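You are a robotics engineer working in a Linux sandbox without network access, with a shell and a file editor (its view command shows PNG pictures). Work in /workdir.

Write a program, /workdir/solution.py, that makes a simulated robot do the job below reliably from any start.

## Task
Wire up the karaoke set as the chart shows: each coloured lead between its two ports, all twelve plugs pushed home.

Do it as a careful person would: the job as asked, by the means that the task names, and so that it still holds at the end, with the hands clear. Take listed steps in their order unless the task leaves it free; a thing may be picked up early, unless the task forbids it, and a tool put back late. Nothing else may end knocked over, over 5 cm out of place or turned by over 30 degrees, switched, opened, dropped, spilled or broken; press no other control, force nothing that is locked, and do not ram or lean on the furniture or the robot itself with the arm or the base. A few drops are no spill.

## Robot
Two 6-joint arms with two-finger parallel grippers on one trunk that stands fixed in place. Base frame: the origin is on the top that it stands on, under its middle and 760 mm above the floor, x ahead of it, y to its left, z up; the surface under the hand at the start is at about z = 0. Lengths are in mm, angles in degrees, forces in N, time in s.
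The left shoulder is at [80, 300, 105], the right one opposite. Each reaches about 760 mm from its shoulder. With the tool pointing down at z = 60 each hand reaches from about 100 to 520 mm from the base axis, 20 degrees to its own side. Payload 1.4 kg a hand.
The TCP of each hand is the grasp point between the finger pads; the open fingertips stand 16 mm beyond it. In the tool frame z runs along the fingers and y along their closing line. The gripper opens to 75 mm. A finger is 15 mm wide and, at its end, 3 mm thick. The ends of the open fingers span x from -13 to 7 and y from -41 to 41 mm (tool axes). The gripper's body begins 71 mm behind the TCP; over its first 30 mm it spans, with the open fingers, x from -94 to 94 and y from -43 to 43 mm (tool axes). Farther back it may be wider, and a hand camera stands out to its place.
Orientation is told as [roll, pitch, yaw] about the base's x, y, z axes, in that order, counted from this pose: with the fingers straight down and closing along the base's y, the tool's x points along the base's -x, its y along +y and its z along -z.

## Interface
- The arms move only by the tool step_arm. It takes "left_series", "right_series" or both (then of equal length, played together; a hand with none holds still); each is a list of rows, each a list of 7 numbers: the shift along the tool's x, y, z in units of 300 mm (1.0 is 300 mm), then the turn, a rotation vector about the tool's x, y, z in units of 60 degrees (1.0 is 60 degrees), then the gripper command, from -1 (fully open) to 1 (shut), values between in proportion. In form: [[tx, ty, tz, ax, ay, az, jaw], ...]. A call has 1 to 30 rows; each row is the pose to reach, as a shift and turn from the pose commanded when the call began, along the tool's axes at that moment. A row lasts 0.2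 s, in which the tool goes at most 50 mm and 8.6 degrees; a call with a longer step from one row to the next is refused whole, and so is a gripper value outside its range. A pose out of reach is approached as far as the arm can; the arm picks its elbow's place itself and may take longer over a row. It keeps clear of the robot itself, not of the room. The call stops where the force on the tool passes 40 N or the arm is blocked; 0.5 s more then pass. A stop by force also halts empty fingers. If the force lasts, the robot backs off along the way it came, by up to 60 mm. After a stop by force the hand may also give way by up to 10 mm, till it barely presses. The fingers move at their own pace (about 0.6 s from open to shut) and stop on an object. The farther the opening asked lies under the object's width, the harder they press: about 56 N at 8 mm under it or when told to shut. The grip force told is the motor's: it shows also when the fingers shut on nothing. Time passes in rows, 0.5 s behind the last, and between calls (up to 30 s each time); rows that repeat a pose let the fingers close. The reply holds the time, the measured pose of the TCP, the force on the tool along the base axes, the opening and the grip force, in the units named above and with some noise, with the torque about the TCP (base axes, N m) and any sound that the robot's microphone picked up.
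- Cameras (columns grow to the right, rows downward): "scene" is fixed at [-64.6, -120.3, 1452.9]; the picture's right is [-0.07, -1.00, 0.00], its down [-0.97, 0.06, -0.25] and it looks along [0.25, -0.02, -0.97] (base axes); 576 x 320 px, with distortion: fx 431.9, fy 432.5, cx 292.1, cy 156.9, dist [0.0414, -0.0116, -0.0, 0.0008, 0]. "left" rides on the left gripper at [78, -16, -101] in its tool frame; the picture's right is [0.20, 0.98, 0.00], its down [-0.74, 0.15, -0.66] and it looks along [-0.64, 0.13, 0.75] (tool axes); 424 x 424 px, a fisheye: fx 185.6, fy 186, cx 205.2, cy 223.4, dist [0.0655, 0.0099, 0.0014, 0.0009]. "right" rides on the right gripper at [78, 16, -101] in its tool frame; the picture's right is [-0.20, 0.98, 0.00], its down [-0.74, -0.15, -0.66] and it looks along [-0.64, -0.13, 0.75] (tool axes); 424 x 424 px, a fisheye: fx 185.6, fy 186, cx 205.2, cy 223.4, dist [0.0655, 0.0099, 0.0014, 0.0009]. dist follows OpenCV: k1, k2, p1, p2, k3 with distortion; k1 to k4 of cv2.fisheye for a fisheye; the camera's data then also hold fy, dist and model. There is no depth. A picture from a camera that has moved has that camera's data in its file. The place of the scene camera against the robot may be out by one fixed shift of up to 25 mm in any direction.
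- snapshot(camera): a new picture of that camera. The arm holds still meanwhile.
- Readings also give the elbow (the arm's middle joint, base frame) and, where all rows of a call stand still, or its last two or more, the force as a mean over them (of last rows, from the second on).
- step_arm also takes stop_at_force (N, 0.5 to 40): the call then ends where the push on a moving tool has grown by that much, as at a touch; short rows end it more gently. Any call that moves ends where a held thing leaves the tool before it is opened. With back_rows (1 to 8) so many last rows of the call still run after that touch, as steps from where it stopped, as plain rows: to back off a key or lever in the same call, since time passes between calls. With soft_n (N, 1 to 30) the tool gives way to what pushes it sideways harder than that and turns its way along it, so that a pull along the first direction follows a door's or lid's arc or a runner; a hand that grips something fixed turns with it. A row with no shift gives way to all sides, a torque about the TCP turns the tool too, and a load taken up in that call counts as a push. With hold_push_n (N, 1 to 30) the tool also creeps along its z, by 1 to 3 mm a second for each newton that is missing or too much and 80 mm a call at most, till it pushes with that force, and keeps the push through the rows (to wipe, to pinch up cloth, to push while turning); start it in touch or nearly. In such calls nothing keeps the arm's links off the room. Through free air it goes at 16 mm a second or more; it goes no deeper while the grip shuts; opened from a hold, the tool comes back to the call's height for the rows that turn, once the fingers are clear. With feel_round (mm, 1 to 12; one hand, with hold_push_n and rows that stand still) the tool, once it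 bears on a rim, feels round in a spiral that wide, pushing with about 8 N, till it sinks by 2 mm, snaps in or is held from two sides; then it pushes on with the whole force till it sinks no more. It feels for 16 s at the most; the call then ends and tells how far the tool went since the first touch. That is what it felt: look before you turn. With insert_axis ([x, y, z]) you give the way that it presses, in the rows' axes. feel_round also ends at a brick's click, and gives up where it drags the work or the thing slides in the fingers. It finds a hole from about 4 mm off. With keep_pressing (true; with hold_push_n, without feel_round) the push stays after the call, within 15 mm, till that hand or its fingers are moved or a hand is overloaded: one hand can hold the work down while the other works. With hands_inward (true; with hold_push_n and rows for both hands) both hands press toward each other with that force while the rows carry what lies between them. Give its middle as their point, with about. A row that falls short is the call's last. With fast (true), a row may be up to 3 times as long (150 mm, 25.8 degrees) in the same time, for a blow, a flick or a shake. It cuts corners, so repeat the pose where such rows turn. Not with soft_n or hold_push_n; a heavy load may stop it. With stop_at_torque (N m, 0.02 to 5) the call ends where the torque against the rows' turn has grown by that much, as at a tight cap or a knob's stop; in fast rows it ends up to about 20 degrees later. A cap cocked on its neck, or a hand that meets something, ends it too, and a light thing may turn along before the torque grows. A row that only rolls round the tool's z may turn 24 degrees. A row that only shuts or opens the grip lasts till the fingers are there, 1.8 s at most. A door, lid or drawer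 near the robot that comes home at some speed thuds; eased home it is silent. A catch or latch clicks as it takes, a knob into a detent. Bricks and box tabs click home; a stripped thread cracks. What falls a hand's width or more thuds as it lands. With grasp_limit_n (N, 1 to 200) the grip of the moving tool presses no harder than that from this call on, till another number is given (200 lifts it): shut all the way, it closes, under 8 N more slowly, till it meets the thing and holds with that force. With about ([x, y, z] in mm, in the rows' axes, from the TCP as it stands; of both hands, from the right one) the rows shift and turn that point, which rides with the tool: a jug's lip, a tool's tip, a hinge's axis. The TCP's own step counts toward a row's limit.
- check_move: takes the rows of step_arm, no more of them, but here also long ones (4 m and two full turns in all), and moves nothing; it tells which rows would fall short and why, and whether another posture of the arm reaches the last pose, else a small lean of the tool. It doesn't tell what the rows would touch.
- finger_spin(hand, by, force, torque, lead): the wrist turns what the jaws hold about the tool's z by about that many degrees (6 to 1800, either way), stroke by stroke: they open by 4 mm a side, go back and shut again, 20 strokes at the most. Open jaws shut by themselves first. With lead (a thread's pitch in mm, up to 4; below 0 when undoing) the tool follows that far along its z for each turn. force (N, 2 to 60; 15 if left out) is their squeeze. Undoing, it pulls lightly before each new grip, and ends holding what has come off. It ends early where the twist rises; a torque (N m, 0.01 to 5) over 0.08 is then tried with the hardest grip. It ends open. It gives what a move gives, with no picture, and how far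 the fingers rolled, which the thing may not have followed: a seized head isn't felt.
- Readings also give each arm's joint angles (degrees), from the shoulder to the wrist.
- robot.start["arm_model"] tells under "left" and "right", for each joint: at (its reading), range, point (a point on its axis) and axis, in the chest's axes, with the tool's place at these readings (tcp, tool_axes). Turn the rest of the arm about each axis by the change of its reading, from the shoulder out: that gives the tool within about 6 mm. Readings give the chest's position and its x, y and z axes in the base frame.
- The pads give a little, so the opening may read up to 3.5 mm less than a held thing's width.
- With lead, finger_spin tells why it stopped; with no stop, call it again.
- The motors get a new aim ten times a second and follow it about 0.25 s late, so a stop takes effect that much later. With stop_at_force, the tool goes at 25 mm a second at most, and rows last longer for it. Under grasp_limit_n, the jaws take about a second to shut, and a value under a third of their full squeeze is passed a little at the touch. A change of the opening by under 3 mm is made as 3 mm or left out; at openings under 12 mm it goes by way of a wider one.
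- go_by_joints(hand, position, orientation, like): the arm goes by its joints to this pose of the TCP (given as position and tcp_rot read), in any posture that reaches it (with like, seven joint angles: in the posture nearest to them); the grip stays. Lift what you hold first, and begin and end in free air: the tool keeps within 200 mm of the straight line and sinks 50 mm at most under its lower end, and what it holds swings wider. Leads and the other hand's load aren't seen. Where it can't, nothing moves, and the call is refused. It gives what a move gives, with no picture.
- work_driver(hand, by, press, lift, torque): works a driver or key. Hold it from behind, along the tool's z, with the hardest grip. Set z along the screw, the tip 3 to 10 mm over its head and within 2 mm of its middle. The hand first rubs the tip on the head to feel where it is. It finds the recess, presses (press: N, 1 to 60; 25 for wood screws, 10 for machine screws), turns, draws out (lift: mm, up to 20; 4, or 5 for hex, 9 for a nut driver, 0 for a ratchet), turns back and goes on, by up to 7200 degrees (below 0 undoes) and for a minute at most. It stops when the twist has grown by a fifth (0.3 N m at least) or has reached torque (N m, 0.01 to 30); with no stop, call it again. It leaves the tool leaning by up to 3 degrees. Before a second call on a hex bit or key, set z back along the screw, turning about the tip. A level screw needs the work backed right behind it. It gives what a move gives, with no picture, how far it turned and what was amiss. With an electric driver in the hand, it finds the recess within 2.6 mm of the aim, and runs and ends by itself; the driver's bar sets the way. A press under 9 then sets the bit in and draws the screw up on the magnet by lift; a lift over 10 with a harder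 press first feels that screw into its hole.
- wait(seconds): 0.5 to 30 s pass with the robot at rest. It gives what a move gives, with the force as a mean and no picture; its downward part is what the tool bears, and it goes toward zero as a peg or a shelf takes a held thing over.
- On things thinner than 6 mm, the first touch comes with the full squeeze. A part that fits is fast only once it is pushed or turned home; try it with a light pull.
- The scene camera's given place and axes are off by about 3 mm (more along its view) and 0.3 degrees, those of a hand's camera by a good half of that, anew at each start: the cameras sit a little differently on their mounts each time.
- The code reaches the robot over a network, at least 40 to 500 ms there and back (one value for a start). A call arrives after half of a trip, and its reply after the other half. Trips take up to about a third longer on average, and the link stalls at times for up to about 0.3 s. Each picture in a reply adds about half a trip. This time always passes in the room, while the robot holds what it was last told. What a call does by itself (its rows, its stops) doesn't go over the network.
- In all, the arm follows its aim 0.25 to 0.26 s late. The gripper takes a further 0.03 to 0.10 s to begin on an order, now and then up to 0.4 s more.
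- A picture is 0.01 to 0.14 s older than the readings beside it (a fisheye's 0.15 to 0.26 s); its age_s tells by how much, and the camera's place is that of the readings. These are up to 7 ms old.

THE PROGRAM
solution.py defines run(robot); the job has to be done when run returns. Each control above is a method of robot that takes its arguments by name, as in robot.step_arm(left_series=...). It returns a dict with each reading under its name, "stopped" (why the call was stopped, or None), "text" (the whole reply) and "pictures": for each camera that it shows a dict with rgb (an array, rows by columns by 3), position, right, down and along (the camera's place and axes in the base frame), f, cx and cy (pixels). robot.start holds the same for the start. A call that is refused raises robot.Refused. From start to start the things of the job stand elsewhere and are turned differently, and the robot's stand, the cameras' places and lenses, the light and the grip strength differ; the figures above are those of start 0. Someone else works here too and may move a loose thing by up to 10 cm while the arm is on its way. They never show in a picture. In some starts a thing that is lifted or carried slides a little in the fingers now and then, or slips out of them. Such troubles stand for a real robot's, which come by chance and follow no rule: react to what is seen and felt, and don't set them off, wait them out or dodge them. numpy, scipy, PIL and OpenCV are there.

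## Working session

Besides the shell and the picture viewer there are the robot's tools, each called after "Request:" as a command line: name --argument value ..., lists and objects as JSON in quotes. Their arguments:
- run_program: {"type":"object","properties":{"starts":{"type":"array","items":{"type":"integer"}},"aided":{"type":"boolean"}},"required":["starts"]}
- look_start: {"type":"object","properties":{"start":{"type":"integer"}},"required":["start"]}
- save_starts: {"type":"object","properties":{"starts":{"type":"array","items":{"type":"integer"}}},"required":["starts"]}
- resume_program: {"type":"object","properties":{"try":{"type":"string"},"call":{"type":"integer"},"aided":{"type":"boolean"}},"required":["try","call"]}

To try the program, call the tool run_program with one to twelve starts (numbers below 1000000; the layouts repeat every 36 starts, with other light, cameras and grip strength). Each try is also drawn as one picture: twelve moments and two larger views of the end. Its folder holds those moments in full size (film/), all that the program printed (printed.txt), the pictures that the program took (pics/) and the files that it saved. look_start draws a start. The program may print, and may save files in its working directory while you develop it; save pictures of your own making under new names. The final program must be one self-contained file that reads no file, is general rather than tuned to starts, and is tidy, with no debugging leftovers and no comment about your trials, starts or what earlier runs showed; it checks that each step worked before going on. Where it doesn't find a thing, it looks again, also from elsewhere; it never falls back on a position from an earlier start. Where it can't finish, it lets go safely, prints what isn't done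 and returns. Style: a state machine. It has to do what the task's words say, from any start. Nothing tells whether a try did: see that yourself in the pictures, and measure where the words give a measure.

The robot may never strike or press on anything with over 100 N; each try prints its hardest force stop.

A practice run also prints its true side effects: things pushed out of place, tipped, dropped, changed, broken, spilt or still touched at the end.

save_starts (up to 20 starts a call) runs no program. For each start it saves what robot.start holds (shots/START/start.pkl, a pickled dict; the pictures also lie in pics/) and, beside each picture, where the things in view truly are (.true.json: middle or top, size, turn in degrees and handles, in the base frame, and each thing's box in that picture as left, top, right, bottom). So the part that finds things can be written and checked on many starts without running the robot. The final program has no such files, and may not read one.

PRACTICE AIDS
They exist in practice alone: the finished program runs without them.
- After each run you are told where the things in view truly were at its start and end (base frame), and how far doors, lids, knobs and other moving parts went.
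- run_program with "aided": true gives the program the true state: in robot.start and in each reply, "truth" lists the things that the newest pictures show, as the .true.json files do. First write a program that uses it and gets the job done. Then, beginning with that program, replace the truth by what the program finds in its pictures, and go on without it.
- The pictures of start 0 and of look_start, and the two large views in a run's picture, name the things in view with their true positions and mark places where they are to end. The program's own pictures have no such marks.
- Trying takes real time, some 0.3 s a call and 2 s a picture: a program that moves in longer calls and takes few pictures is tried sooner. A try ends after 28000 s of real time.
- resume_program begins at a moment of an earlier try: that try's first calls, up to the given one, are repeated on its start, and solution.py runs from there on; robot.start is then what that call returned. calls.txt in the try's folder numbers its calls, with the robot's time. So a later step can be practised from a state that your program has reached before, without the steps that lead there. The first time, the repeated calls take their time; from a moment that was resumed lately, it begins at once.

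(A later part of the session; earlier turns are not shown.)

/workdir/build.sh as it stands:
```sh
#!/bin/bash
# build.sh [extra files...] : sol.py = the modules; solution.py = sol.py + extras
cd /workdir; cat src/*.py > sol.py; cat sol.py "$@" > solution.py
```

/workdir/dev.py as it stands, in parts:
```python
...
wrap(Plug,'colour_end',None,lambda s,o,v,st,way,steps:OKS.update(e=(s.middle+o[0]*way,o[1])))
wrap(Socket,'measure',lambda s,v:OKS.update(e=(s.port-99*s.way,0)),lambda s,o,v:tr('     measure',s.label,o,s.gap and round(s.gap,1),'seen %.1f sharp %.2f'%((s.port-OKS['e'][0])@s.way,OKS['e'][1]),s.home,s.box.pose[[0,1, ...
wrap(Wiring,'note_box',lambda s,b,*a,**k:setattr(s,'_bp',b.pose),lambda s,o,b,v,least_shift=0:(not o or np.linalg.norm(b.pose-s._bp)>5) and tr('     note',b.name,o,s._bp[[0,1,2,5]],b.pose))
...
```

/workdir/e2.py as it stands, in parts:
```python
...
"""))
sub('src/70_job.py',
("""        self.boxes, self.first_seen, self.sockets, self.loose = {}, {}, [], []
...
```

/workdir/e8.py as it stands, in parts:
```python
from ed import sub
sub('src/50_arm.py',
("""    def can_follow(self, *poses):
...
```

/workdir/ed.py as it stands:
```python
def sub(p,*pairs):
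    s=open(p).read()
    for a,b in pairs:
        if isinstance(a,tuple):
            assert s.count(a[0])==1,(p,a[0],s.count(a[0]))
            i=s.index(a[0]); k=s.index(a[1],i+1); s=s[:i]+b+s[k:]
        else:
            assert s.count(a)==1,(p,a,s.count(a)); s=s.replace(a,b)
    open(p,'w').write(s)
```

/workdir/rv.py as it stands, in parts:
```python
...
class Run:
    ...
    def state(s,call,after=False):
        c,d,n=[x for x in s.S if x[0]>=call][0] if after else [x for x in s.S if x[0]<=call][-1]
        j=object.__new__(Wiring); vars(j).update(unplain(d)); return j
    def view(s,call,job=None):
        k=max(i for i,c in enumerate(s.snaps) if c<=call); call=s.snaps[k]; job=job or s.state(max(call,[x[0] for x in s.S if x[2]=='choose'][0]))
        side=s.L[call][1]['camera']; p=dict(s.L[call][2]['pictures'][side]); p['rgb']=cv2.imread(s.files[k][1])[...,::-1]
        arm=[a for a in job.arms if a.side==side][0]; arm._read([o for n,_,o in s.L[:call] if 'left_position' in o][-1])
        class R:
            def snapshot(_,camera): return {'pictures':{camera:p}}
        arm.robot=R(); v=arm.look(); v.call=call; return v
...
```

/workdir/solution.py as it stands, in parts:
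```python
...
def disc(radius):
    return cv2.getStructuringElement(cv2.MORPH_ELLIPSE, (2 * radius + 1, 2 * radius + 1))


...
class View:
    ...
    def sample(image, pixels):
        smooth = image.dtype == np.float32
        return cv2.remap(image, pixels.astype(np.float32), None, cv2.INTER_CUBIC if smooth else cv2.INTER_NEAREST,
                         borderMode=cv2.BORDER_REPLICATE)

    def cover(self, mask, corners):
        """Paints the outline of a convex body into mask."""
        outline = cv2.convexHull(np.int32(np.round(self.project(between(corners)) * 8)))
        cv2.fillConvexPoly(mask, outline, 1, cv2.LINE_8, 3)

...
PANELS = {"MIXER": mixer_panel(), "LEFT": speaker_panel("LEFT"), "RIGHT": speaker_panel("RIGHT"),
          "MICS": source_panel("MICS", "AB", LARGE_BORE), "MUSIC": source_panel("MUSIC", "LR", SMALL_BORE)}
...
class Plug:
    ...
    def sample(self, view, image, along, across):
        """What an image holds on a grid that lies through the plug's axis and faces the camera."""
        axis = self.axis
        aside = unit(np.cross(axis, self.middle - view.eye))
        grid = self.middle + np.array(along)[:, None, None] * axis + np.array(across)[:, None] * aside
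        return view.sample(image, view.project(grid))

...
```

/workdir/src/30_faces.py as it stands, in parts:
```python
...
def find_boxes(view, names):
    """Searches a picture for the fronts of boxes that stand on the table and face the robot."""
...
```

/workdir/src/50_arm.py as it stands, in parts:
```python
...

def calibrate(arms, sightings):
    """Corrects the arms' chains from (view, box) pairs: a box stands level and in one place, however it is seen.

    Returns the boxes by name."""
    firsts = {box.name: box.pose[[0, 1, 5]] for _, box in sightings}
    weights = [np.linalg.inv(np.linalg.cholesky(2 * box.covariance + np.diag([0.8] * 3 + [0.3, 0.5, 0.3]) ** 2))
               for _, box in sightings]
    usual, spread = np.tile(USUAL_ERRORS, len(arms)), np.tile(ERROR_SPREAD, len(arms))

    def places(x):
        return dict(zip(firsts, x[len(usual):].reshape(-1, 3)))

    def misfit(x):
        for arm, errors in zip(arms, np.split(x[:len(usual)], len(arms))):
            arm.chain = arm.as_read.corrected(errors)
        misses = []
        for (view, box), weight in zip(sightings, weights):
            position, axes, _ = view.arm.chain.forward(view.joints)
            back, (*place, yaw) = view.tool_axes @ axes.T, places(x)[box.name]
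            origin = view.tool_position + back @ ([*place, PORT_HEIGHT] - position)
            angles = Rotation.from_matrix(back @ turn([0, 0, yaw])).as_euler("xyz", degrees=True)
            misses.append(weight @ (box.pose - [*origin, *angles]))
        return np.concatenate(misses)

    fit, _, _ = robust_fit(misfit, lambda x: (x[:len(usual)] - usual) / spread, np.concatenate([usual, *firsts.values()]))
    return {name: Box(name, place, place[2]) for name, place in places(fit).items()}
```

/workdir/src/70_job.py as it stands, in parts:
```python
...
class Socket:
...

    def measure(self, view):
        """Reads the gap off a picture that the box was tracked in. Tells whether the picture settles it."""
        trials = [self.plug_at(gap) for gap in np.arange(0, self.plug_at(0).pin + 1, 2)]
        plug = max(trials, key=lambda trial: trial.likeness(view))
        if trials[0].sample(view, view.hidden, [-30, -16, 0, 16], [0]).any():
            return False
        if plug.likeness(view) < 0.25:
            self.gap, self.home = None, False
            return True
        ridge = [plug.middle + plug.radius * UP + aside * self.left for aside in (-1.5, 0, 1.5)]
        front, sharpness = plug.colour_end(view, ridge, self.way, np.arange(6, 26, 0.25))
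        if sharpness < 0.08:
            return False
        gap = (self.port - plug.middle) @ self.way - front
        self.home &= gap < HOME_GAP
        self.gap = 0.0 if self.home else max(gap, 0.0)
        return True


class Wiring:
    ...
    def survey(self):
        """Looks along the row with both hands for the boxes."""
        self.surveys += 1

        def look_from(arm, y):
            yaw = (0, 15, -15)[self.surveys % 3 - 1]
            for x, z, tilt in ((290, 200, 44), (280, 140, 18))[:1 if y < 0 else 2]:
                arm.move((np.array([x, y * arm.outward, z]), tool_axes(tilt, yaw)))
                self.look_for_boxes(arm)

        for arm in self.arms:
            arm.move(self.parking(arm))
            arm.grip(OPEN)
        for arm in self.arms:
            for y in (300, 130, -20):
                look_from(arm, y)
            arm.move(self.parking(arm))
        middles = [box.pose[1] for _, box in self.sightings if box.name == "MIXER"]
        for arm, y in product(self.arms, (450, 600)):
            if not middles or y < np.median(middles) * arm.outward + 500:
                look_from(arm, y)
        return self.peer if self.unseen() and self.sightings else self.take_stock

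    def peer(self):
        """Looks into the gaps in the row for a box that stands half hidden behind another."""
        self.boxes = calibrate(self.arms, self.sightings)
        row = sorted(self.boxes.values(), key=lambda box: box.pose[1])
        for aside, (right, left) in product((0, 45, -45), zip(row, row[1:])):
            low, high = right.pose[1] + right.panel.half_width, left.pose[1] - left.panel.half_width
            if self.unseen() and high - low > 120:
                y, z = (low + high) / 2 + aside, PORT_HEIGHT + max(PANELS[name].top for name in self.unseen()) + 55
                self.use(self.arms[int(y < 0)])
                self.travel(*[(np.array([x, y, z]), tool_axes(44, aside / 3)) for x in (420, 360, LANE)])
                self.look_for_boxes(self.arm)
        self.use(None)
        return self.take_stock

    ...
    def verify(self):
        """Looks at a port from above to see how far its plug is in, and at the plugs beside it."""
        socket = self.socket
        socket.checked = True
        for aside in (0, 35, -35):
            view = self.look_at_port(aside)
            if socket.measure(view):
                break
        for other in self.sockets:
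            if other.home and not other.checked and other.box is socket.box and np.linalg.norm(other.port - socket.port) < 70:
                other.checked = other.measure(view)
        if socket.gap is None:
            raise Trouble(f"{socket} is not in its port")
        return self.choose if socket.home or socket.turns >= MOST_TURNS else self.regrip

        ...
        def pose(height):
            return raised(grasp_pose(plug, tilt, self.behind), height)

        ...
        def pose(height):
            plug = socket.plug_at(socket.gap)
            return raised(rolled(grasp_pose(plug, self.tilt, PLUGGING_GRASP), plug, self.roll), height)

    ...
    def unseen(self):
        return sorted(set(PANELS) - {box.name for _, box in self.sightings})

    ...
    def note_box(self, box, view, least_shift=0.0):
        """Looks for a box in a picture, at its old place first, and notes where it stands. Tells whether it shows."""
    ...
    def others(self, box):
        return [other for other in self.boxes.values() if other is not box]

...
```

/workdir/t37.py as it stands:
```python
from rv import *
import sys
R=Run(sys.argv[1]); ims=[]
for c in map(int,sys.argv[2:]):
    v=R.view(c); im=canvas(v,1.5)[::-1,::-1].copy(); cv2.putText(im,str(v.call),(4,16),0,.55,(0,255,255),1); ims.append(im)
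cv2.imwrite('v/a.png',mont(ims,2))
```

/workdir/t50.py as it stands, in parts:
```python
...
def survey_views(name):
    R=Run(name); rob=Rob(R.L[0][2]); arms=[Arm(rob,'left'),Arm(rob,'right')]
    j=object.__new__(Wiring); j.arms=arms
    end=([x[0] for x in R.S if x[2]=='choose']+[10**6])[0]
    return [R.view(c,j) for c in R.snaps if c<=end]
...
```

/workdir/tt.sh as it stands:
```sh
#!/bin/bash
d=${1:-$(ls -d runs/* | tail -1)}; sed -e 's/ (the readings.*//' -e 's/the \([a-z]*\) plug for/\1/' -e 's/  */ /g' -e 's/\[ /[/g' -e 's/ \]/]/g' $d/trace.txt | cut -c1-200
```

View /workdir/runs/052_start44/film.png

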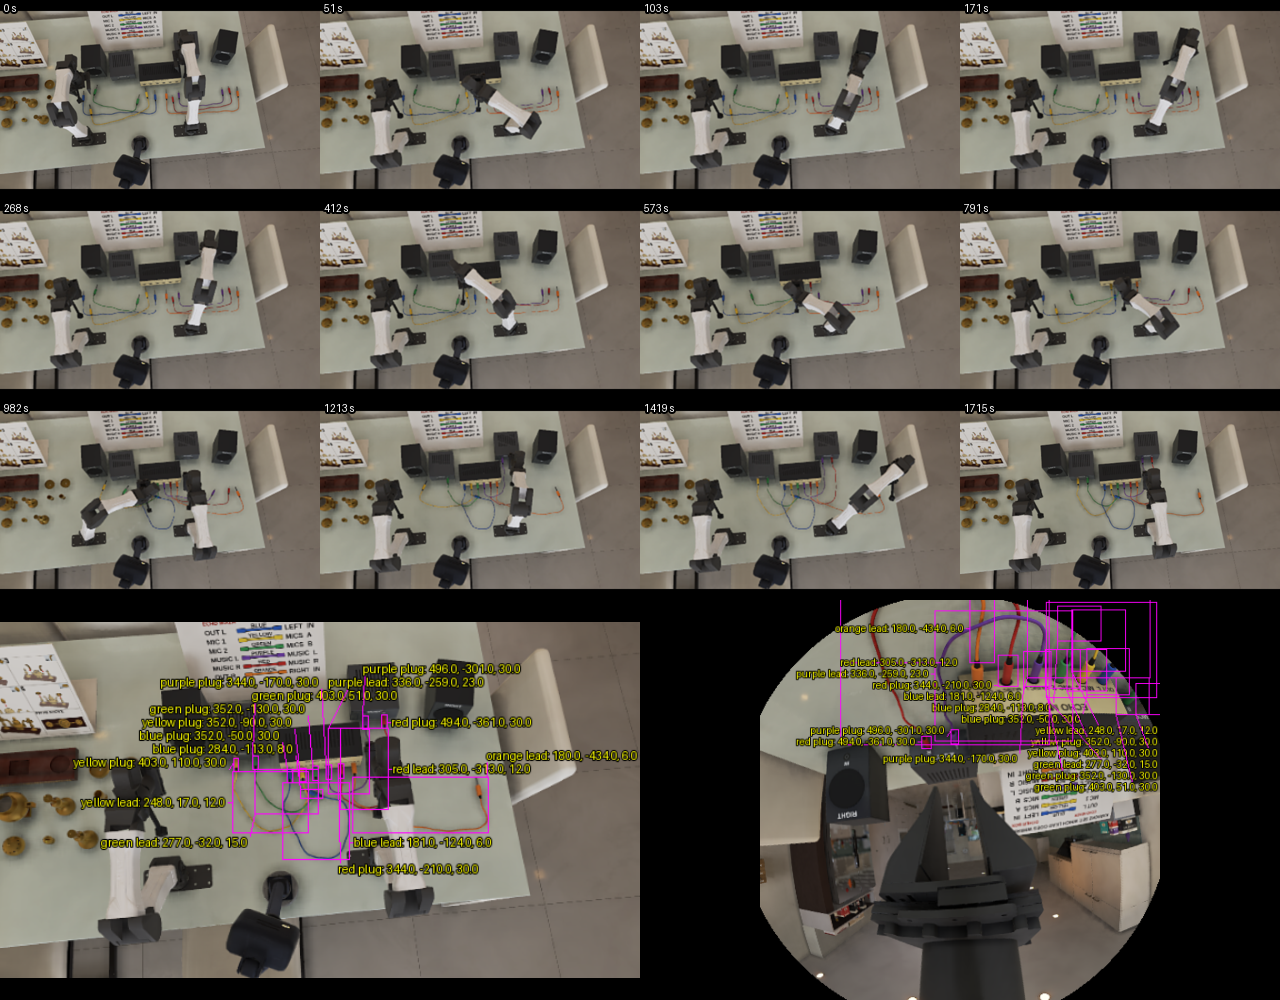

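```bash
cd /workdir && sed -n 110,342p src/30_faces.py; cat t50.py
```

```text
             "MUSIC L": (20, SMALL_BORE), "MUSIC R": (60, SMALL_BORE), "OUT R": (100, LARGE_BORE)}
    heights = {"OUT": 8.0, "MIC": 8.55, "MUSIC": 5.8}
    words = [(label, a - 0.25, 16.8, heights[label.split()[0]]) for label, (a, _) in ports.items()]
    return Panel(123.5, -23.5, 63.5, 110, ports, [("ECHO MIXER", -0.25, 51.7, 10.5)] + words, LIGHT_PANEL)


PANELS = {"MIXER": mixer_panel(), "LEFT": speaker_panel("LEFT"), "RIGHT": speaker_panel("RIGHT"),
          "MICS": source_panel("MICS", "AB", LARGE_BORE), "MUSIC": source_panel("MUSIC", "LR", SMALL_BORE)}


class Box:
    """A box. The pose is the middle of its row of ports and three angles: roll, pitch and the yaw of the way in."""

    def __init__(self, name, place, yaw, spread=(15, 15, 2, 1.5, 1.5, 5)):
        self.name, self.panel = name, PANELS[name]
        self.pose = np.array([*place[:2], PORT_HEIGHT, 0, 0, yaw], float)
        self.covariance = np.diag(spread) ** 2.0
        self.seen_from = None
        self.share = 0.0  # how much of the print in plain view was found in the last picture

    @staticmethod
    def frame(pose):
        """The front's origin and its axes to the right, up and inward."""
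        inward, left, up = Rotation.from_euler("xyz", pose[3:], degrees=True).as_matrix().T
        return pose[:3], -left, up, inward

    @property
    def yaw(self):
        return self.pose[5]

    @property
    def inward(self):
        return self.frame(self.pose)[3]

    def place(self, ab):
        origin, right, up, _ = self.frame(self.pose)
        ab = np.asarray(ab, float)
        return origin + ab[..., :1] * right + ab[..., 1:] * up

    def port(self, label):
        return self.place([self.panel.ports[label], 0])

    def corners(self):
        panel = self.panel
        front = self.place(list(product((-panel.half_width, panel.half_width), (panel.foot, panel.top))))
        return np.vstack([front, front + panel.depth * self.inward])

    def track(self, view, reach, others=()):
        """Corrects the pose by a new picture, looking up to reach mm off. Tells whether the front was seen."""
        trial = copy.copy(self)
        moved = 0 if self.seen_from is None else np.linalg.norm(view.eye - self.seen_from)
        covariance = self.covariance + np.diag([0.7 + 0.04 * moved] * 3 + [0.3 + 0.012 * moved] * 3) ** 2
        stiffness = np.linalg.cholesky(np.linalg.inv(covariance)).T
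        blind = view.hidden | cv2.dilate(np.uint8(view.colour > 0), disc(2))
        for other in others:
            corners = other.corners()
            depth = (corners - self.pose[:3]) @ self.inward
            if depth.min() < -5:
                view.cover(blind, corners - np.maximum(depth, 0)[:, None] * self.inward)
        for radius in [r for r in (16, 8) if r < 2 * reach] + [4, 2.5]:
            marks, score, share = trial._marks(view, blind, radius)
            if len(marks) < 4 or (score < 0.6 and (radius > 4 or self.seen_from is None)):
                return False
            places, rays, weights = map(np.array, zip(*marks))

            def misfit(pose):
                origin, right, up, inward = self.frame(pose)
                hits = view.eye - origin + rays * ((origin - view.eye) @ inward / (rays @ inward))[:, None]
                return np.sum((hits @ np.array([right, up]).T - places) * weights, axis=1)

            trial.pose, trial.covariance, rest = robust_fit(misfit, lambda pose: stiffness @ (pose - self.pose), trial.pose)
        if np.mean(np.abs(rest) < 3) < 0.6:
            return False
        self.pose, self.covariance, self.seen_from, self.share = trial.pose, trial.covariance, view.eye, share
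        return True

    def is_in_plain_view(self, view):
        sight = self.pose[:3] - view.eye
        hidden = view.sample(view.hidden, view.project(self.place(self.panel.grid[::20, ::20])))
        return np.linalg.norm(sight) < 330 and unit(sight) @ self.inward > 0.6 and hidden.mean() < 0.3

    def title_likeness(self, view):
        """How well the title reads as this box's, from -1 to 1."""
        panel = self.panel
        places = panel.grid[panel.title]
        pixels = view.project(self.place(places))
        clear = view.sample(view.hidden, pixels) == 0
        if clear.mean() < 0.7:
            return 0.0
        art = cv2.GaussianBlur(panel.art, (0, 0), 0.7 * self._grain(view, places.mean(axis=(0, 1))) * ART_SCALE)[panel.title]
        image = view.sample(view.grey, pixels)
        parts = [part / (cv2.blur(part, (41, 81)) + 1e-3) for part in (art, image)]
        return np.corrcoef(*[(part - part.mean(axis=1, keepdims=True))[clear] for part in parts])[0, 1]

    def _marks(self, view, blind, radius):
        """Finds print and edges near where they are expected.

        Each mark is a place on the panel, the ray that shows it and the direction and weight in which it counts."""
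        panel = self.panel
        pixels = view.project(self.place(panel.grid))
        image, clear = view.sample(view.grey, pixels), view.sample(blind, pixels) == 0
        found, score, plain = [], 0.0, []
        for centre, half in panel.patches:
            grain = self._grain(view, centre)
            match = self._match_patch(image, clear, centre, half, radius, grain)
            if grain < 2.5 and clear[panel.window(centre, half)].mean() > 0.8:
                plain.append(bool(match) and np.linalg.norm(match[1]) < 1.5)
            if match:
                likeness, shift, directions = match
                found += [(centre, shift, direction) for direction in directions]
                score += likeness ** 2 * len(directions) / 2
        for centre, outward in panel.edges:
            at_foot = outward == (0, -1)  # the box's shadow blurs this edge
            if radius <= (4 if at_foot else 8):
                shift = self._match_edge(view, image, clear, centre, np.array(outward), radius)
                if shift is not None:
                    found.append((centre, shift, (0.09 if at_foot else 0.6) * np.array(outward)))
        return [(centre, unit(self.place(centre + shift) - view.eye),
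                 direction / math.hypot(0.12, 0.15 * self._grain(view, centre)))
                for centre, shift, direction in found], score, sum(plain) / (len(plain) + 1)

    def _grain(self, view, place):
        """How many mm of the panel one pixel covers."""
        sight = self.place(place) - view.eye
        return np.linalg.norm(sight) / view.focal[0] / math.sqrt(max(unit(sight) @ self.inward, 0.01))

    def _match_patch(self, image, clear, centre, half, radius, grain):
        panel = self.panel
        window, margin = panel.window(centre, half), round(radius * ART_SCALE)
        around = tuple(slice(part.start - margin, part.stop + margin) for part in window)
        if grain > 3.2 or clear[window].mean() < 0.25:
            return None
        art = cv2.GaussianBlur(panel.art[around], (0, 0), 0.7 * grain * ART_SCALE)
        middle = np.s_[margin:-margin, margin:-margin]
        if radius > 4:
            scores = cv2.matchTemplate(image[around], art[middle], cv2.TM_CCOEFF_NORMED)
        else:
            scores = cv2.matchTemplate(art, image[window], cv2.TM_CCOEFF_NORMED, mask=np.uint8(clear[window]))[::-1, ::-1]
        scores = np.where(np.abs(scores) <= 1, scores, 0)
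        steps = np.arange(-margin, margin + 1) / margin
        row, column = np.unravel_index(np.argmax(scores - 0.05 * np.add.outer(steps ** 2, steps ** 2)), scores.shape)
        if not (0 < row < 2 * margin and 0 < column < 2 * margin) or scores[row, column] < 0.7:
            return None
        near = scores[row - 1:row + 2, column - 1:column + 2]
        slope = np.array([near[1, 2] - near[1, 0], near[2, 1] - near[0, 1]]) / 2
        twist = (near[0, 0] + near[2, 2] - near[0, 2] - near[2, 0]) / 4
        bend = -np.array([[near[1, 0] + near[1, 2] - 2 * near[1, 1], twist], [twist, near[0, 1] + near[2, 1] - 2 * near[1, 1]]])
        sharpness, axes = np.linalg.eigh(bend)
        firm = [(value, axis) for value, axis in zip(sharpness, axes.T) if value > max(0.15 * sharpness[1], 1e-4)]
        fine = sum(axis * np.clip(slope @ axis / value, -1, 1) for value, axis in firm)
        trust = math.sqrt(clear[window].mean()) * min(1.0, 0.35 / math.sqrt(1.001 - near[1, 1] ** 2))
        return near[1, 1], (np.array([column, row]) - margin + fine) / ART_SCALE, [trust * axis for _, axis in firm]

    def _match_edge(self, view, image, clear, centre, outward, radius):
        """The shift to the first step in brightness on the way out; those beyond it belong to other things."""
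        _, right, up, inward = self.frame(self.pose)
        sight, grain = view.eye - self.place(centre), self._grain(view, centre)
        wall = self.panel.depth * (sight @ (outward[0] * right + outward[1] * up)) / (self.panel.depth - sight @ inward)
        window = self.panel.window(centre, np.where(outward == 0, 7, radius + 1.5))
        if grain > 3.2 or not clear[window].all() or 0 < wall < radius + 3:
            return None
        profile = image[window].mean(axis=abs(outward[1]))[::outward.sum()]
        step = np.gradient(cv2.GaussianBlur(profile[None], (0, 0), 1.0)[0]) * ART_SCALE * grain
        step = -step if self.panel.tones["ink"] < 1 else np.abs(step)
        peaks = [at for at in range(2, len(step) - 2) if step[at] >= max(5, 0.2 * step.max(), step[at - 1], step[at + 1])]
        if not peaks or step[:2].max() > 0.6 * step[peaks[0]]:
            return None
        best = peaks[0]
        return self.panel.grid[window].mean(axis=(0, 1)) - centre + outward * (
            best + peak_offset(*step[best - 1:best + 2]) - (len(step) - 1) / 2) / ART_SCALE


def fit_box(guess, view, others=()):
    """The box as a picture shows it near a guess, or None. A row of like ports also fits one port off, so that is tried too."""
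    def merit(box):
        return box.share + box.title_likeness(view) - np.linalg.norm(box.pose[:2] - guess.pose[:2]) / 200

    fits = []
    for reach, aside in product((8, 16), (0, *guess.panel.pitch, *-guess.panel.pitch)):
        box = copy.copy(guess)
        box.pose = np.append(guess.place([aside, 0]), guess.pose[3:])
        if box.track(view, reach, others):
            fits.append(box)
            if merit(box) > 1.2:
                break
    return max(fits, key=merit, default=None)


def fine_detail(image):
    """What is left of a picture of 2 mm a pixel without its grain and its shading."""
    return cv2.GaussianBlur(image, (0, 0), 1.3) - cv2.GaussianBlur(image, (0, 0), 4)


def find_boxes(view, names):
    """Searches a picture for the fronts of boxes that stand on the table and face the robot."""
    patterns, hits = {}, {name: [] for name in names}
    for name in names:
        panel = PANELS[name]
        half = np.array([panel.half_width, (panel.top - panel.foot) / 2]) - 5
        window = panel.window((0, (panel.top + panel.foot) / 2), half)
        thinned = np.s_[::2 * ART_SCALE, ::2 * ART_SCALE]
        patterns[name] = (fine_detail(cv2.blur(panel.art, (3, 3))[window][thinned]), panel.grid[window][0, 0])
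    a, b = np.meshgrid(np.arange(-320, 321, 2.0), np.arange(-42, 165, 2.0))
    shade = np.log(view.grey.clip(0) + 25)
    blind = view.hidden | cv2.dilate(np.uint8(view.colour > 0), disc(1))
    for yaw, distance in product(range(-24, 25, 8), np.geomspace(150, 400, 26)):
        plane = Box(names[0], view.eye + distance * heading(yaw), yaw)
        coarse = view.project(plane.place(np.dstack([a, b])[::4, ::4]))
        pixels = view.sample(np.float32(coarse), np.dstack([a - a[0, 0], b - b[0, 0]]) / 8)
        detail = fine_detail(view.sample(shade, pixels)) * (cv2.dilate(view.sample(blind, pixels), disc(4)) == 0)
        for name, (pattern, corner) in patterns.items():
            strip = detail[:len(pattern) + 22]
            power = cv2.matchTemplate(strip ** 2, np.ones_like(pattern), cv2.TM_CCORR) + 2e-4 * pattern.size
            scores = cv2.matchTemplate(strip, pattern, cv2.TM_CCORR) / np.sqrt(power * np.sum(pattern ** 2))
            row, column = np.unravel_index(scores.argmax(), scores.shape)
            hits[name].append((scores.max(), yaw, list(plane.place([a[row, column], b[row, column]] - corner)[:2])))
    found = []
    for name in names:
        tried = []
        for score, yaw, place in sorted(hits[name], reverse=True):
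            if score < 0.3 or len(tried) == 3:
                break
            if all(math.dist(place, other) > 30 for other in tried):
                tried.append(place)
                box = fit_box(Box(name, place, yaw, spread=(30, 30, 10, 3, 3, 10)), view)
                if box and (box.title_likeness(view) > 0.75 or (name == "MIXER" and box.share > 0.8)):
                    found.append(box)
                    break
    return [box for box in found if not any(
        np.linalg.norm(other.pose[:3] - box.pose[:3]) < 60 and other.title_likeness(view) > box.title_likeness(view)
        for other in found)]


from rv import *
import sys
class Rob:
    def __init__(s,start): s.start=start
def survey_views(name):
    R=Run(name); rob=Rob(R.L[0][2]); arms=[Arm(rob,'left'),Arm(rob,'right')]
    j=object.__new__(Wiring); j.arms=arms
    end=([x[0] for x in R.S if x[2]=='choose']+[10**6])[0]
    return [R.view(c,j) for c in R.snaps if c<=end]
if __name__=='__main__':
    vs=survey_views(sys.argv[1]); ims=[]
    for v in vs:
        bs=find_boxes(v,list(PANELS))
        print(v.call,v.arm.side,v.tool_position,[(b.name,*b.pose[[0,1,5]].round(),round(b.title_likeness(v),2),round(b.share,2)) for b in bs])
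        if -140<v.tool_position[1]<40:
            im=canvas(v,1.5)[::-1,::-1].copy(); cv2.putText(im,str(v.call),(4,16),0,.55,(0,255,255),1); ims.append(im)
    cv2.imwrite('v/a.png',mont(ims[:6],3))
```

```bash
cd /workdir; ls -la --time-style=full-iso runs/052_start44/ | head -12; ls -la --time-style=full-iso solution.py; timeout 300 python t50.py 052_start44
```

```text
total 5436
drwxr-xr-x   4 agent agent    4096 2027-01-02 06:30:13.605466076 +0000 .
drwxr-xr-x 108 agent agent    4096 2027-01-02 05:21:20.017314996 +0000 ..
-rw-r--r--   1 agent agent   23890 1970-01-01 00:00:00.000000000 +0000 calls.txt
drwxr-xr-x   2 agent agent    4096 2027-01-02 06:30:13.325466065 +0000 film
-rw-r--r--   1 agent agent 1252137 1970-01-01 00:00:00.000000000 +0000 film.png
-rw-r--r--   1 agent agent 1735366 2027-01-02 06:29:07.181463648 +0000 log.pkl
drwxr-xr-x   2 agent agent   20480 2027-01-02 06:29:03.626758391 +0000 pics
-rw-r--r--   1 agent agent    1154 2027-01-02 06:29:03.881463527 +0000 printed.txt
-rw-r--r--   1 agent agent   97681 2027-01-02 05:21:19.382106919 +0000 solution.py
-rw-r--r--   1 agent agent 2371299 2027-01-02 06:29:07.281463651 +0000 states.pkl
-rw-r--r--   1 agent agent   35011 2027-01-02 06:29:07.145463646 +0000 trace.txt
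-rw-r--r-- 1 agent agent 97681 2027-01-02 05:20:44.278470701 +0000 solution.py
6 left [289.8 299.9 198.4] [('MICS', np.float64(419.0), np.float64(72.0), np.float64(-2.0), np.float64(0.85), np.float64(0.8))]
8 left [279.5 299.  138.8] [('MICS', np.float64(409.0), np.float64(64.0), np.float64(-2.0), np.float64(0.88), np.float64(0.8))]
10 left [288.3 130.7 198.4] [('MICS', np.float64(415.0), np.float64(49.0), np.float64(0.0), np.float64(0.88), np.float64(0.86))]
12 left [280.5 128.1 141.3] [('MICS', np.float64(415.0), np.float64(47.0), np.float64(-1.0), np.float64(0.92), np.float64(0.86))]
14 left [288.7 -17.3 198.5] [('MIXER', np.float64(354.0), np.float64(-181.0), np.float64(-3.0), np.float64(0.83), np.float64(0.95)), ('LEFT', np.float64(451.0), np.float64(199.0), np.float64(-3.0), np.float64(0.84), np.float64(0.89)), ('MICS', np.float64(416.0), np.float64(41.0), np.float64(-1.0), np.float64(0.9), np.float64(0.86))]
17 right [ 290.7 -299.5  199.4] [('MIXER', np.float64(360.0), np.float64(-138.0), np.float64(0.0), np.float64(0.92), np.float64(0.95)), ('RIGHT', np.float64(467.0), np.float64(-522.0), np.float64(-18.0), np.float64(0.87), np.float64(0.94)), ('MUSIC', np.float64(514.0), np.float64(-319.0), np.float64(-1.0), np.float64(0.92), np.float64(0.88))]
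19 right [ 279.3 -300.5  140.1] [('MIXER', np.float64(363.0), np.float64(-143.0), np.float64(-1.0), np.float64(0.92), np.float64(0.95)), ('RIGHT', np.float64(458.0), np.float64(-528.0), np.float64(-19.0), np.float64(0.92), np.float64(0.88)), ('MUSIC', np.float64(514.0), np.float64(-329.0), np.float64(-4.0), np.float64(0.9), np.float64(0.75))]
21 right [ 288.3 -132.2  197.2] [('MIXER', np.float64(352.0), np.float64(-136.0), np.float64(-0.0), np.float64(0.94), np.float64(0.96)), ('LEFT', np.float64(432.0), np.float64(248.0), np.float64(1.0), np.float64(0.92), 0.0), ('RIGHT', np.float64(451.0), np.float64(-517.0), np.float64(-18.0), np.float64(0.94), 0.0), ('MICS', np.float64(404.0), np.float64(87.0), np.float64(1.0), np.float64(0.95), np.float64(0.83))]
23 right [ 279.8 -130.7  139.9] [('MIXER', np.float64(353.0), np.float64(-142.0), np.float64(-1.0), 0.0, np.float64(0.95)), ('RIGHT', np.float64(447.0), np.float64(-529.0), np.float64(-19.0), np.float64(0.94), 0.0), ('MICS', np.float64(410.0), np.float64(81.0), np.float64(-0.0), np.float64(0.95), np.float64(0.86))]
25 right [289.8  19.2 200.5] [('MIXER', np.float64(347.0), np.float64(-137.0), np.float64(-1.0), np.float64(0.9), np.float64(0.94)), ('LEFT', np.float64(432.0), np.float64(246.0), np.float64(-2.0), np.float64(0.89), np.float64(0.73)), ('MICS', np.float64(401.0), np.float64(86.0), np.float64(1.0), np.float64(0.96), np.float64(0.86))]
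28 right [ 289.8 -450.8  200. ] [('LEFT', np.float64(584.0), np.float64(-564.0), np.float64(-29.0), np.float64(0.78), 0.0), ('MUSIC', np.float64(521.0), np.float64(-328.0), np.float64(-3.0), np.float64(0.92), np.float64(0.75))]
30 right [ 280.5 -450.5  140.2] [('MUSIC', np.float64(521.0), np.float64(-332.0), np.float64(-4.0), np.float64(0.9), np.float64(0.75))]
32 right [ 288.9 -600.9  199.8] [('RIGHT', np.float64(469.0), np.float64(-539.0), np.float64(-18.0), np.float64(0.88), np.float64(0.76))]
34 right [ 279.2 -602.2  139.9] [('MUSIC', np.float64(522.0), np.float64(-337.0), np.float64(-2.0), np.float64(0.91), 0.0)]
```

```bash
cd /workdir && ./tt.sh runs/052_start127 | grep -n "purple MUSIC L\|red MUSIC R" | head -40; ./tt.sh runs/052_start127 | awk '/PUSH purple MUSIC L/{f=1} f{print; if(++n>45) exit}' | cut -c1-170
```

```text
6: 39 MAKE_ROOM red MUSIC R left
20: 59 MAKE_ROOM red MUSIC R left
34: 79 MAKE_ROOM red MUSIC R left
38: 83 MAKE_ROOM purple MUSIC L left
51: 103 MAKE_ROOM purple MUSIC L left
217: 453 LOCATE purple MUSIC L right
218: 456 LOCATE purple MUSIC L right
219: 460 PICK purple MUSIC L right tilt 39 30 5 8.0 [276.2 -163.1 5.8 -0.6 -23.] spot None
221: 468 CARRY purple MUSIC L right
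224: 474 ENTER purple MUSIC L right
231: 483 PUSH purple MUSIC L right
245: 505 VERIFY purple MUSIC L right
248: 513 TROUBLE purple MUSIC L is not in its port
249: 513 RECOVER purple MUSIC L right
250: 514 SEARCH purple MUSIC L right
253: 552 SEARCH purple MUSIC L left
256: 593 LOCATE red MUSIC R right
257: 597 PICK red MUSIC R right tilt 46 0 15 8.0 [284.2 -257.9 5. -0.9 -66.6] spot None
259: 605 CARRY red MUSIC R right
261: 612 TROUBLE red MUSIC R and its port are not both in sight
262: 612 RECOVER red MUSIC R right
263: 612 LAY_DOWN red MUSIC R right
264: 618 LOCATE red MUSIC R right
265: 628 PICK red MUSIC R right tilt 20 0 15 0 [290.2 -255.6 6.2 -0. -82.3] spot [385. -171.6]
267: 636 LAY_DOWN red MUSIC R right
268: 642 LOCATE red MUSIC R right
269: 646 PICK red MUSIC R right tilt 46 0 15 8.0 [386.4 -176.9 5.4 -1.7 -1.5] spot None
271: 654 CARRY red MUSIC R right
273: 660 ENTER red MUSIC R right
281: 671 PUSH red MUSIC R right
289: 680 VERIFY red MUSIC R right
427:1230 VERIFY red MUSIC R right
430:1234 FINISH red MUSIC R right
 483 PUSH purple MUSIC L right
 485 T6.0 > -10.1 side 0.1 up -1.7 f [-3. 0. 1.]
 486 seen 9.7 miss 2.1 [576.2 3.1 12.9] True
 488 T6.0 > -10.3 side -1.1 up -1.4 f [-4. -0. 1.]
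 489 seen 9.9 miss 1.6 [576.5 3.4 12.8] True
 491 T7.0 > -11.7 side -1.0 up -1.7 f [-5. 1. -0.]
 492 seen 11.0 miss 1.5 [577.2 4. 12.8] True
 494 T8.0 > -16.1 side -1.4 up -2.1 f [2. 5. -0.]
 495 seen 14.1 miss 1.8 [578.8 5.3 12.8] True
 497 T7.0 > -16.2 side -0.9 up -0.5 f [-5. -0. -0.]
 498 seen 14.9 miss 1.0 [579.9 5.9 12.6] True
 499 ! None snap []
 500 T8.0 > -18.3 side -1.2 up -1.4 f [-4. 1. 0.]
 502 T6.0 > -18.6 side -1.6 up -0.8 f [-4. 1. -0.]
 505 VERIFY purple MUSIC L right
 509 measure L False 0.0 seen 17.6 sharp 0.04 True [577.3 8.9 12.6]
 513 measure L True None seen 99.0 sharp 0.00 False [576.2 9.9 13.3]
 513 TROUBLE purple MUSIC L is not in its port
 513 RECOVER purple MUSIC L right
 514 SEARCH purple MUSIC L right
 552 LEFT(437,535,-0.2) MICS(363,381,-4.1) MIXER(360,148,1.4) MUSIC(576,10,13.3) RIGHT(457,-240,-4.8) 
 bl(322,618,-3) ye(264,575,17) gr(294,448,12) re(284,-256,-69) or(217,-320,-4)
 552 SEARCH purple MUSIC L left
 591 LEFT(437,535,-0.2) MICS(363,381,-4.1) MIXER(360,148,1.4) MUSIC(576,10,13.3) RIGHT(457,-240,-4.8) 
 bl(321,618,-3) ye(265,573,17) gr(294,445,9) re(285,-256,-68) or(217,-318,-4)
 593 LOCATE red MUSIC R right
 597 PICK red MUSIC R right tilt 46 0 15 8.0 [284.2 -257.9 5. -0.9 -66.6] spot None
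 604 hold [18.2 1.6 -11.1 -1.4 0.] 10.6 f [-1. 3. 5.]
 605 CARRY red MUSIC R right
 608 note MUSIC True [576.2 9.9 32.6 13.3] [581.9 8.1 29.8 -0. -0.2 10.6]
 612 TROUBLE red MUSIC R and its port are not both in sight
 612 RECOVER red MUSIC R right
 612 LAY_DOWN red MUSIC R right
 618 LOCATE red MUSIC R right
 628 PICK red MUSIC R right tilt 20 0 15 0 [290.2 -255.6 6.2 -0. -82.3] spot [385. -171.6]
 635 hold [10.6 1.6 -9. 24.3 0.] 10.5 f [-1. 1. 4.]
 636 LAY_DOWN red MUSIC R right
 642 LOCATE red MUSIC R right
 646 PICK red MUSIC R right tilt 46 0 15 8.0 [386.4 -176.9 5.4 -1.7 -1.5] spot None
 653 hold [14.7 1.6 -10.8 -2.7 0.] 10.6 f [-3. -1. 4.]
 654 CARRY red MUSIC R right
 660 gap 16.8 side -1.2 up -20.8 box [581.5 7.9 29.9 11.1] held [0.9 -11.1 -2.7 0.] f [-1. -0. 0.]
 660 ENTER red MUSIC R right
 662 gap 8.3 side 2.7 up 1.8 box [580.1 9.5 29.8 11.5] held [1.1 -11. -2.5 0.] f [-0. -0. 0.]
 664 gap 5.1 side -0.3 up 1.5 box [580.2 9.4 30. 11.8] held [1. -11. -2.3 0.] f [-0. -1. -0.]
 666 gap 4.2 side 0.0 up 0.6 box [580.2 9.1 30. 11.8] held [0.9 -11. -2.2 0.] f [0. 0. 0.]
```

```bash
cd /workdir && cat > e9.py <<'E'
from ed import sub
sub('src/50_arm.py',
("def calibrate(arms, sightings):",'''def agreed(sightings):
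    """The (view, box) pairs that put a box where it is best attested. A lone glimpse from afar does not count."""
    def like(box):
        return [(view, other) for view, other in sightings
                if other.name == box.name and np.linalg.norm(other.pose[:2] - box.pose[:2]) < 90]

    def support(group):
        return sum(0.5 + box.share for _, box in group)

    groups = [max((like(box) for _, box in sightings if box.name == name), key=support, default=[]) for name in PANELS]
    return [sighting for group in groups if support(group) >= 1 for sighting in group]


def calibrate(arms, sightings):'''))
s=open('src/70_job.py').read()
s=s.replace("calibrate(self.arms, self.sightings)","calibrate(self.arms, agreed(self.sightings))")
s=s.replace("{box.name for _, box in self.sightings})","{box.name for _, box in agreed(self.sightings)})")
s=s.replace("if self.unseen() and self.sightings else","if self.unseen() and agreed(self.sightings) else")
open('src/70_job.py','w').write(s)
E
python e9.py; ./build.sh; python chk.py; cp solution.py old/clean_v11.py; python t37.py 052_start127 509 513 1232 >/dev/null 2>&1
```

```text
undefined set()
unused set()
attrs set()
unused defs {'__str__'}
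```

View /workdir/v/a.png

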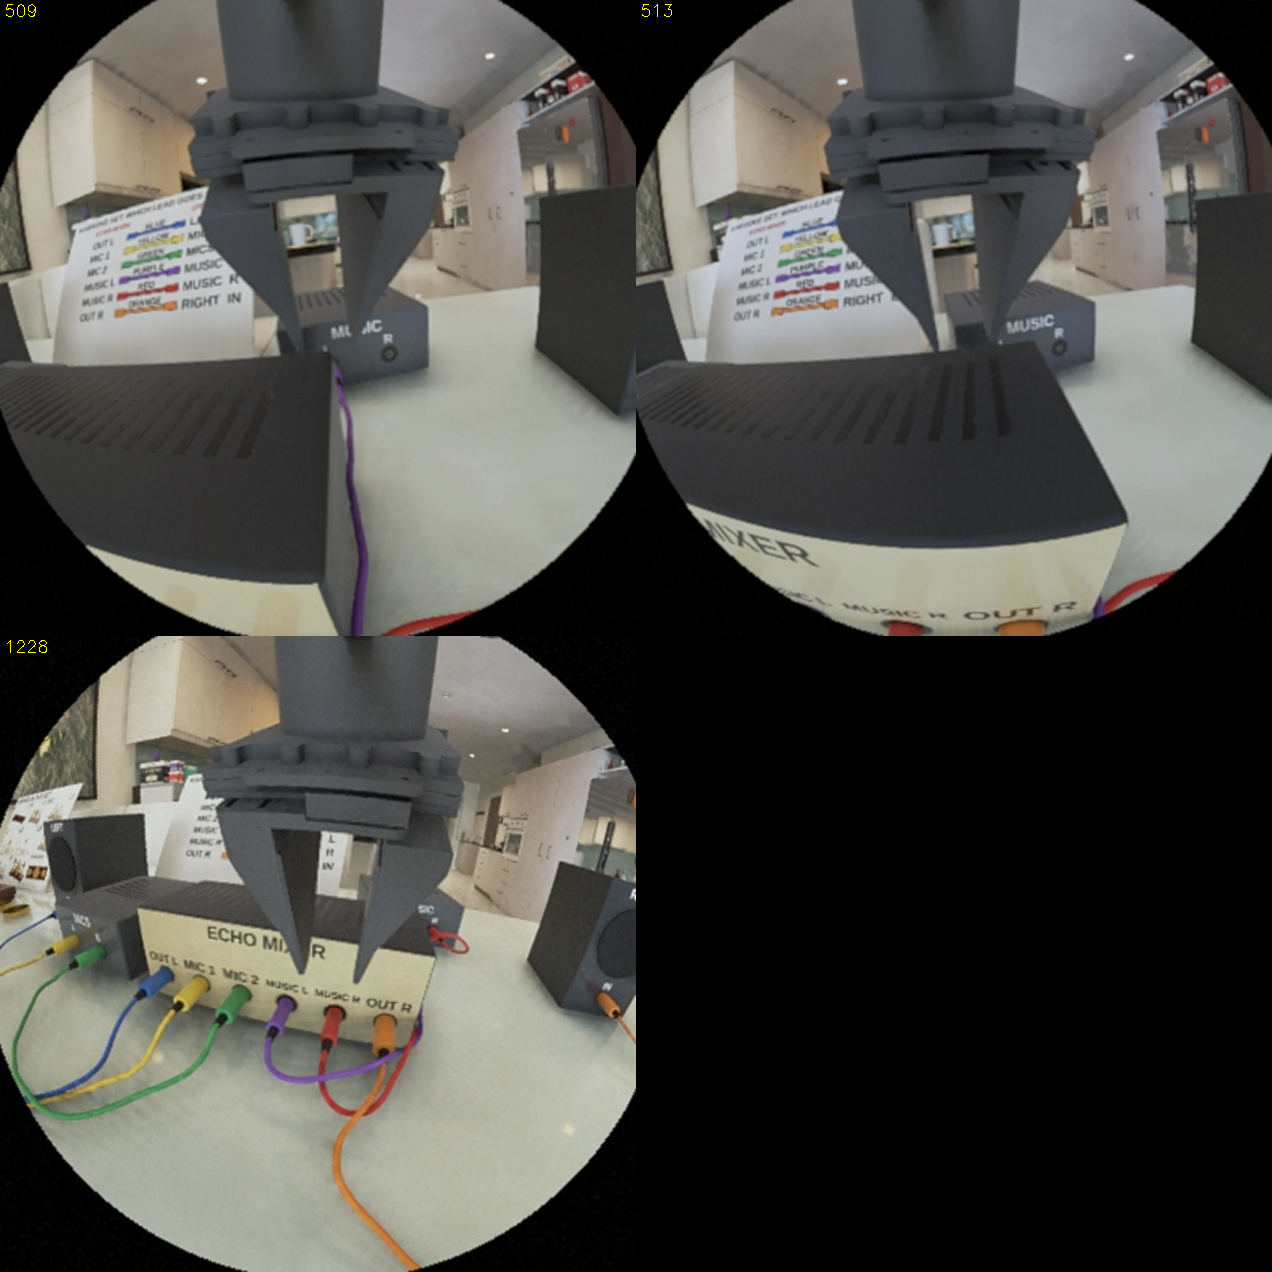

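```bash
cd /workdir && cat > e9.py <<'E'
from ed import sub
sub('src/30_faces.py',
("""        blind = view.hidden | cv2.dilate(np.uint8(view.colour > 0), disc(2))
        for other in others:
            corners = other.corners()
            depth = (corners - self.pose[:3]) @ self.inward
            if depth.min() < -5:
                view.cover(blind, corners - np.maximum(depth, 0)[:, None] * self.inward)
""","""        blind = self.screened(view, others) | cv2.dilate(np.uint8(view.colour > 0), disc(2))
"""),
("    def track(self, view, reach, others=()):",'''    def screened(self, view, others):
        """Marks the pixels in which the hand or another box comes before this box's front."""
        mask = view.hidden.copy()
        for other in others:
            corners = other.corners()
            depth = (corners - self.pose[:3]) @ self.inward
            if depth.min() < -5:
                view.cover(mask, corners - np.maximum(depth, 0)[:, None] * self.inward)
        return mask

    def track(self, view, reach, others=()):'''))
sub('src/70_job.py',
("def measure(self, view):","def measure(self, view, others):"),
("trials[0].sample(view, view.hidden, [-30, -16, 0, 16], [0])","trials[0].sample(view, self.box.screened(view, others), [-30, -16, 0, 16], [0])"),
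("""        socket = self.socket
        socket.checked = True
        for aside in (0, 35, -35):""","""        socket, others = self.socket, self.others(self.socket.box)
        socket.checked = True
        for aside in (0, 35, -35, 70, -70):"""),
("if socket.measure(view):","if socket.measure(view, others):"),
("other.checked = other.measure(view)","other.checked = other.measure(view, others)"))
E
python e9.py; sed -i "s/wrap(Socket,'measure',lambda s,v:/wrap(Socket,'measure',lambda s,v,_:/; s/lambda s,o,v:tr('     measure'/lambda s,o,v,_:tr('     measure'/" dev.py; ./build.sh; python chk.py; cp solution.py old/clean_v11.py
cat > t60.py <<'E'
from rv import *
R=Run('052_start127')
for c,lab,bn in ((509,'L','MUSIC'),(513,'L','MUSIC'),(684,'R','MUSIC')):
    j=R.state(505 if c<600 else 680); v=R.view(c,j); s=[s for s in j.sockets if s.box.name==bn and s.label==lab][0]
    print(c,j.note_box(s.box,v),s.measure(v,j.others(s.box)),s.gap,s.home)
from t50 import survey_views
vs=survey_views('052_start44'); sg=[(v,b) for v in vs for b in find_boxes(v,list(PANELS))]
a=agreed(sg); print(len(sg),len(a)); print({n:b.pose[[0,1,5]] for n,b in calibrate(list({v.arm.side:v.arm for v in vs}.values()),a).items()})
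E
timeout 200 python t60.py
```

```text
undefined set()
unused set()
attrs set()
unused defs {'__str__'}
509 True False 0.0 True
513 True False 0.0 True
684 True True 0.0 True
28 27
{'MIXER': array([ 359.3, -151.3,   -0.5]), 'LEFT': array([442.5, 233.1,  -1.1]), 'RIGHT': array([ 459.5, -537.2,  -18.3]), 'MICS': array([413. ,  73.1,   1. ]), 'MUSIC': array([ 509.1, -334.2,   -2.5])}
```

Request:
run_program --starts '[80,163]'

```text
start 80: the program ran to its end; ended at 1494 s after 768 calls; force stops 0; side effects: none; picture: runs/053_start80/film.png
truly, at the start (base frame, mm): blue lead middle [208.0, 114.0, 3.0]; blue plug middle [288.0, -109.0, 8.0], turned -90.0 degrees; blue plug middle [324.0, 328.0, 8.0], turned -93.0 degrees; yellow lead middle [179.0, 100.0, 3.0]; yellow plug middle [309.0, -57.0, 7.0], turned -82.0 degrees; yellow plug middle [234.0, 287.0, 8.0], turned -82.0 degrees; green lead middle [244.0, 149.0, 3.0]; green plug middle [271.0, -3.0, 8.0], turned -108.0 degrees; green plug middle [356.0, 254.0, 8.0], turned -108.0 degrees; purple lead middle [211.0, -390.0, 2.0]; purple plug middle [278.0, -256.0, 6.0], turned -91.0 degrees; purple plug middle [275.0, -526.0, 6.0], turned -91.0 degrees; red lead middle [189.0, -399.0, 2.0]; red plug middle [256.0, -216.0, 6.0], turned -87.0 degrees; red plug middle [280.0, -570.0, 6.0], turned -86.0 degrees; orange lead middle [170.0, -392.0, 3.0]
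truly, at the end (base frame, mm): blue lead middle [243.0, 105.0, 9.0]; blue plug middle [352.0, -50.0, 30.0], turned -90.0 degrees; blue plug middle [432.0, 236.0, 30.0], turned -91.0 degrees; yellow lead middle [253.0, 33.0, 12.0]; yellow plug middle [352.0, -90.0, 30.0], turned -90.0 degrees; yellow plug middle [403.0, 98.0, 30.0], turned -85.0 degrees; green lead middle [278.0, -35.0, 18.0]; green plug middle [352.0, -130.0, 30.0], turned -90.0 degrees; green plug middle [407.0, 38.0, 30.0], turned -86.0 degrees; purple lead middle [346.0, -263.0, 26.0]; purple plug middle [344.0, -170.0, 30.0], turned -90.0 degrees; purple plug middle [508.0, -316.0, 30.0], turned -83.0 degrees; red lead middle [320.0, -323.0, 12.0]; red plug middle [344.0, -210.0, 30.0], turned -90.0 degrees; red plug middle [515.0, -375.0, 30.0], turned -83.0 degrees; orange lead middle [254.0, -393.0, 10.0]

start 163: the program ran to its end; ended at 1857 s after 1124 calls; force stops 0; side effects: none; picture: runs/053_start163/film.png
truly, at the start (base frame, mm): blue lead middle [208.0, 409.0, 3.0]; blue plug middle [294.0, 180.0, 8.0], turned -98.0 degrees; blue plug middle [331.0, 619.0, 8.0], turned -94.0 degrees; yellow lead middle [201.0, 405.0, 4.0]; yellow plug middle [288.0, 227.0, 7.0], turned -91.0 degrees; yellow plug middle [288.0, 573.0, 8.0], turned -96.0 degrees; green lead middle [228.0, 423.0, 3.0]; green plug middle [272.0, 276.0, 8.0], turned -102.0 degrees; green plug middle [329.0, 540.0, 8.0], turned -102.0 degrees; purple lead middle [203.0, -115.0, 4.0]; purple plug middle [268.0, 20.0, 6.0], turned -89.0 degrees; purple plug middle [273.0, -250.0, 6.0], turned -91.0 degrees; red lead middle [201.0, -102.0, 4.0]; red plug middle [282.0, 75.0, 6.0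], turned -89.0 degrees; red plug middle [282.0, -280.0, 6.0], turned -92.0 degrees; orange lead middle [125.0, -93.0, 3.0]
truly, at the end (base frame, mm): blue lead middle [250.0, 391.0, 9.0]; blue plug middle [351.0, 248.0, 30.0], turned -89.0 degrees; blue plug middle [432.0, 536.0, 30.0], turned -91.0 degrees; yellow lead middle [229.0, 313.0, 13.0]; yellow plug middle [352.0, 208.0, 30.0], turned -89.0 degrees; yellow plug middle [357.0, 404.0, 30.0], turned -93.0 degrees; green lead middle [251.0, 261.0, 16.0]; green plug middle [352.0, 168.0, 30.0], turned -89.0 degrees; green plug middle [354.0, 345.0, 30.0], turned -93.0 degrees; purple lead middle [380.0, 45.0, 29.0]; purple plug middle [345.0, 128.0, 30.0], turned -88.0 degrees; purple plug middle [556.0, 30.0, 30.0], turned -78.0 degrees; red lead middle [410.0, 12.0, 29.0]; red plug middle [345.0, 88.0, 30.0], turned -89.0 degrees; red plug middle [568.0, -29.0, 30.0], turned -78.0 degrees; orange lead middle [252.0, -100.0, 13.0]
While at 'carry': the red plug for MUSIC R and its port are not both in sight
```

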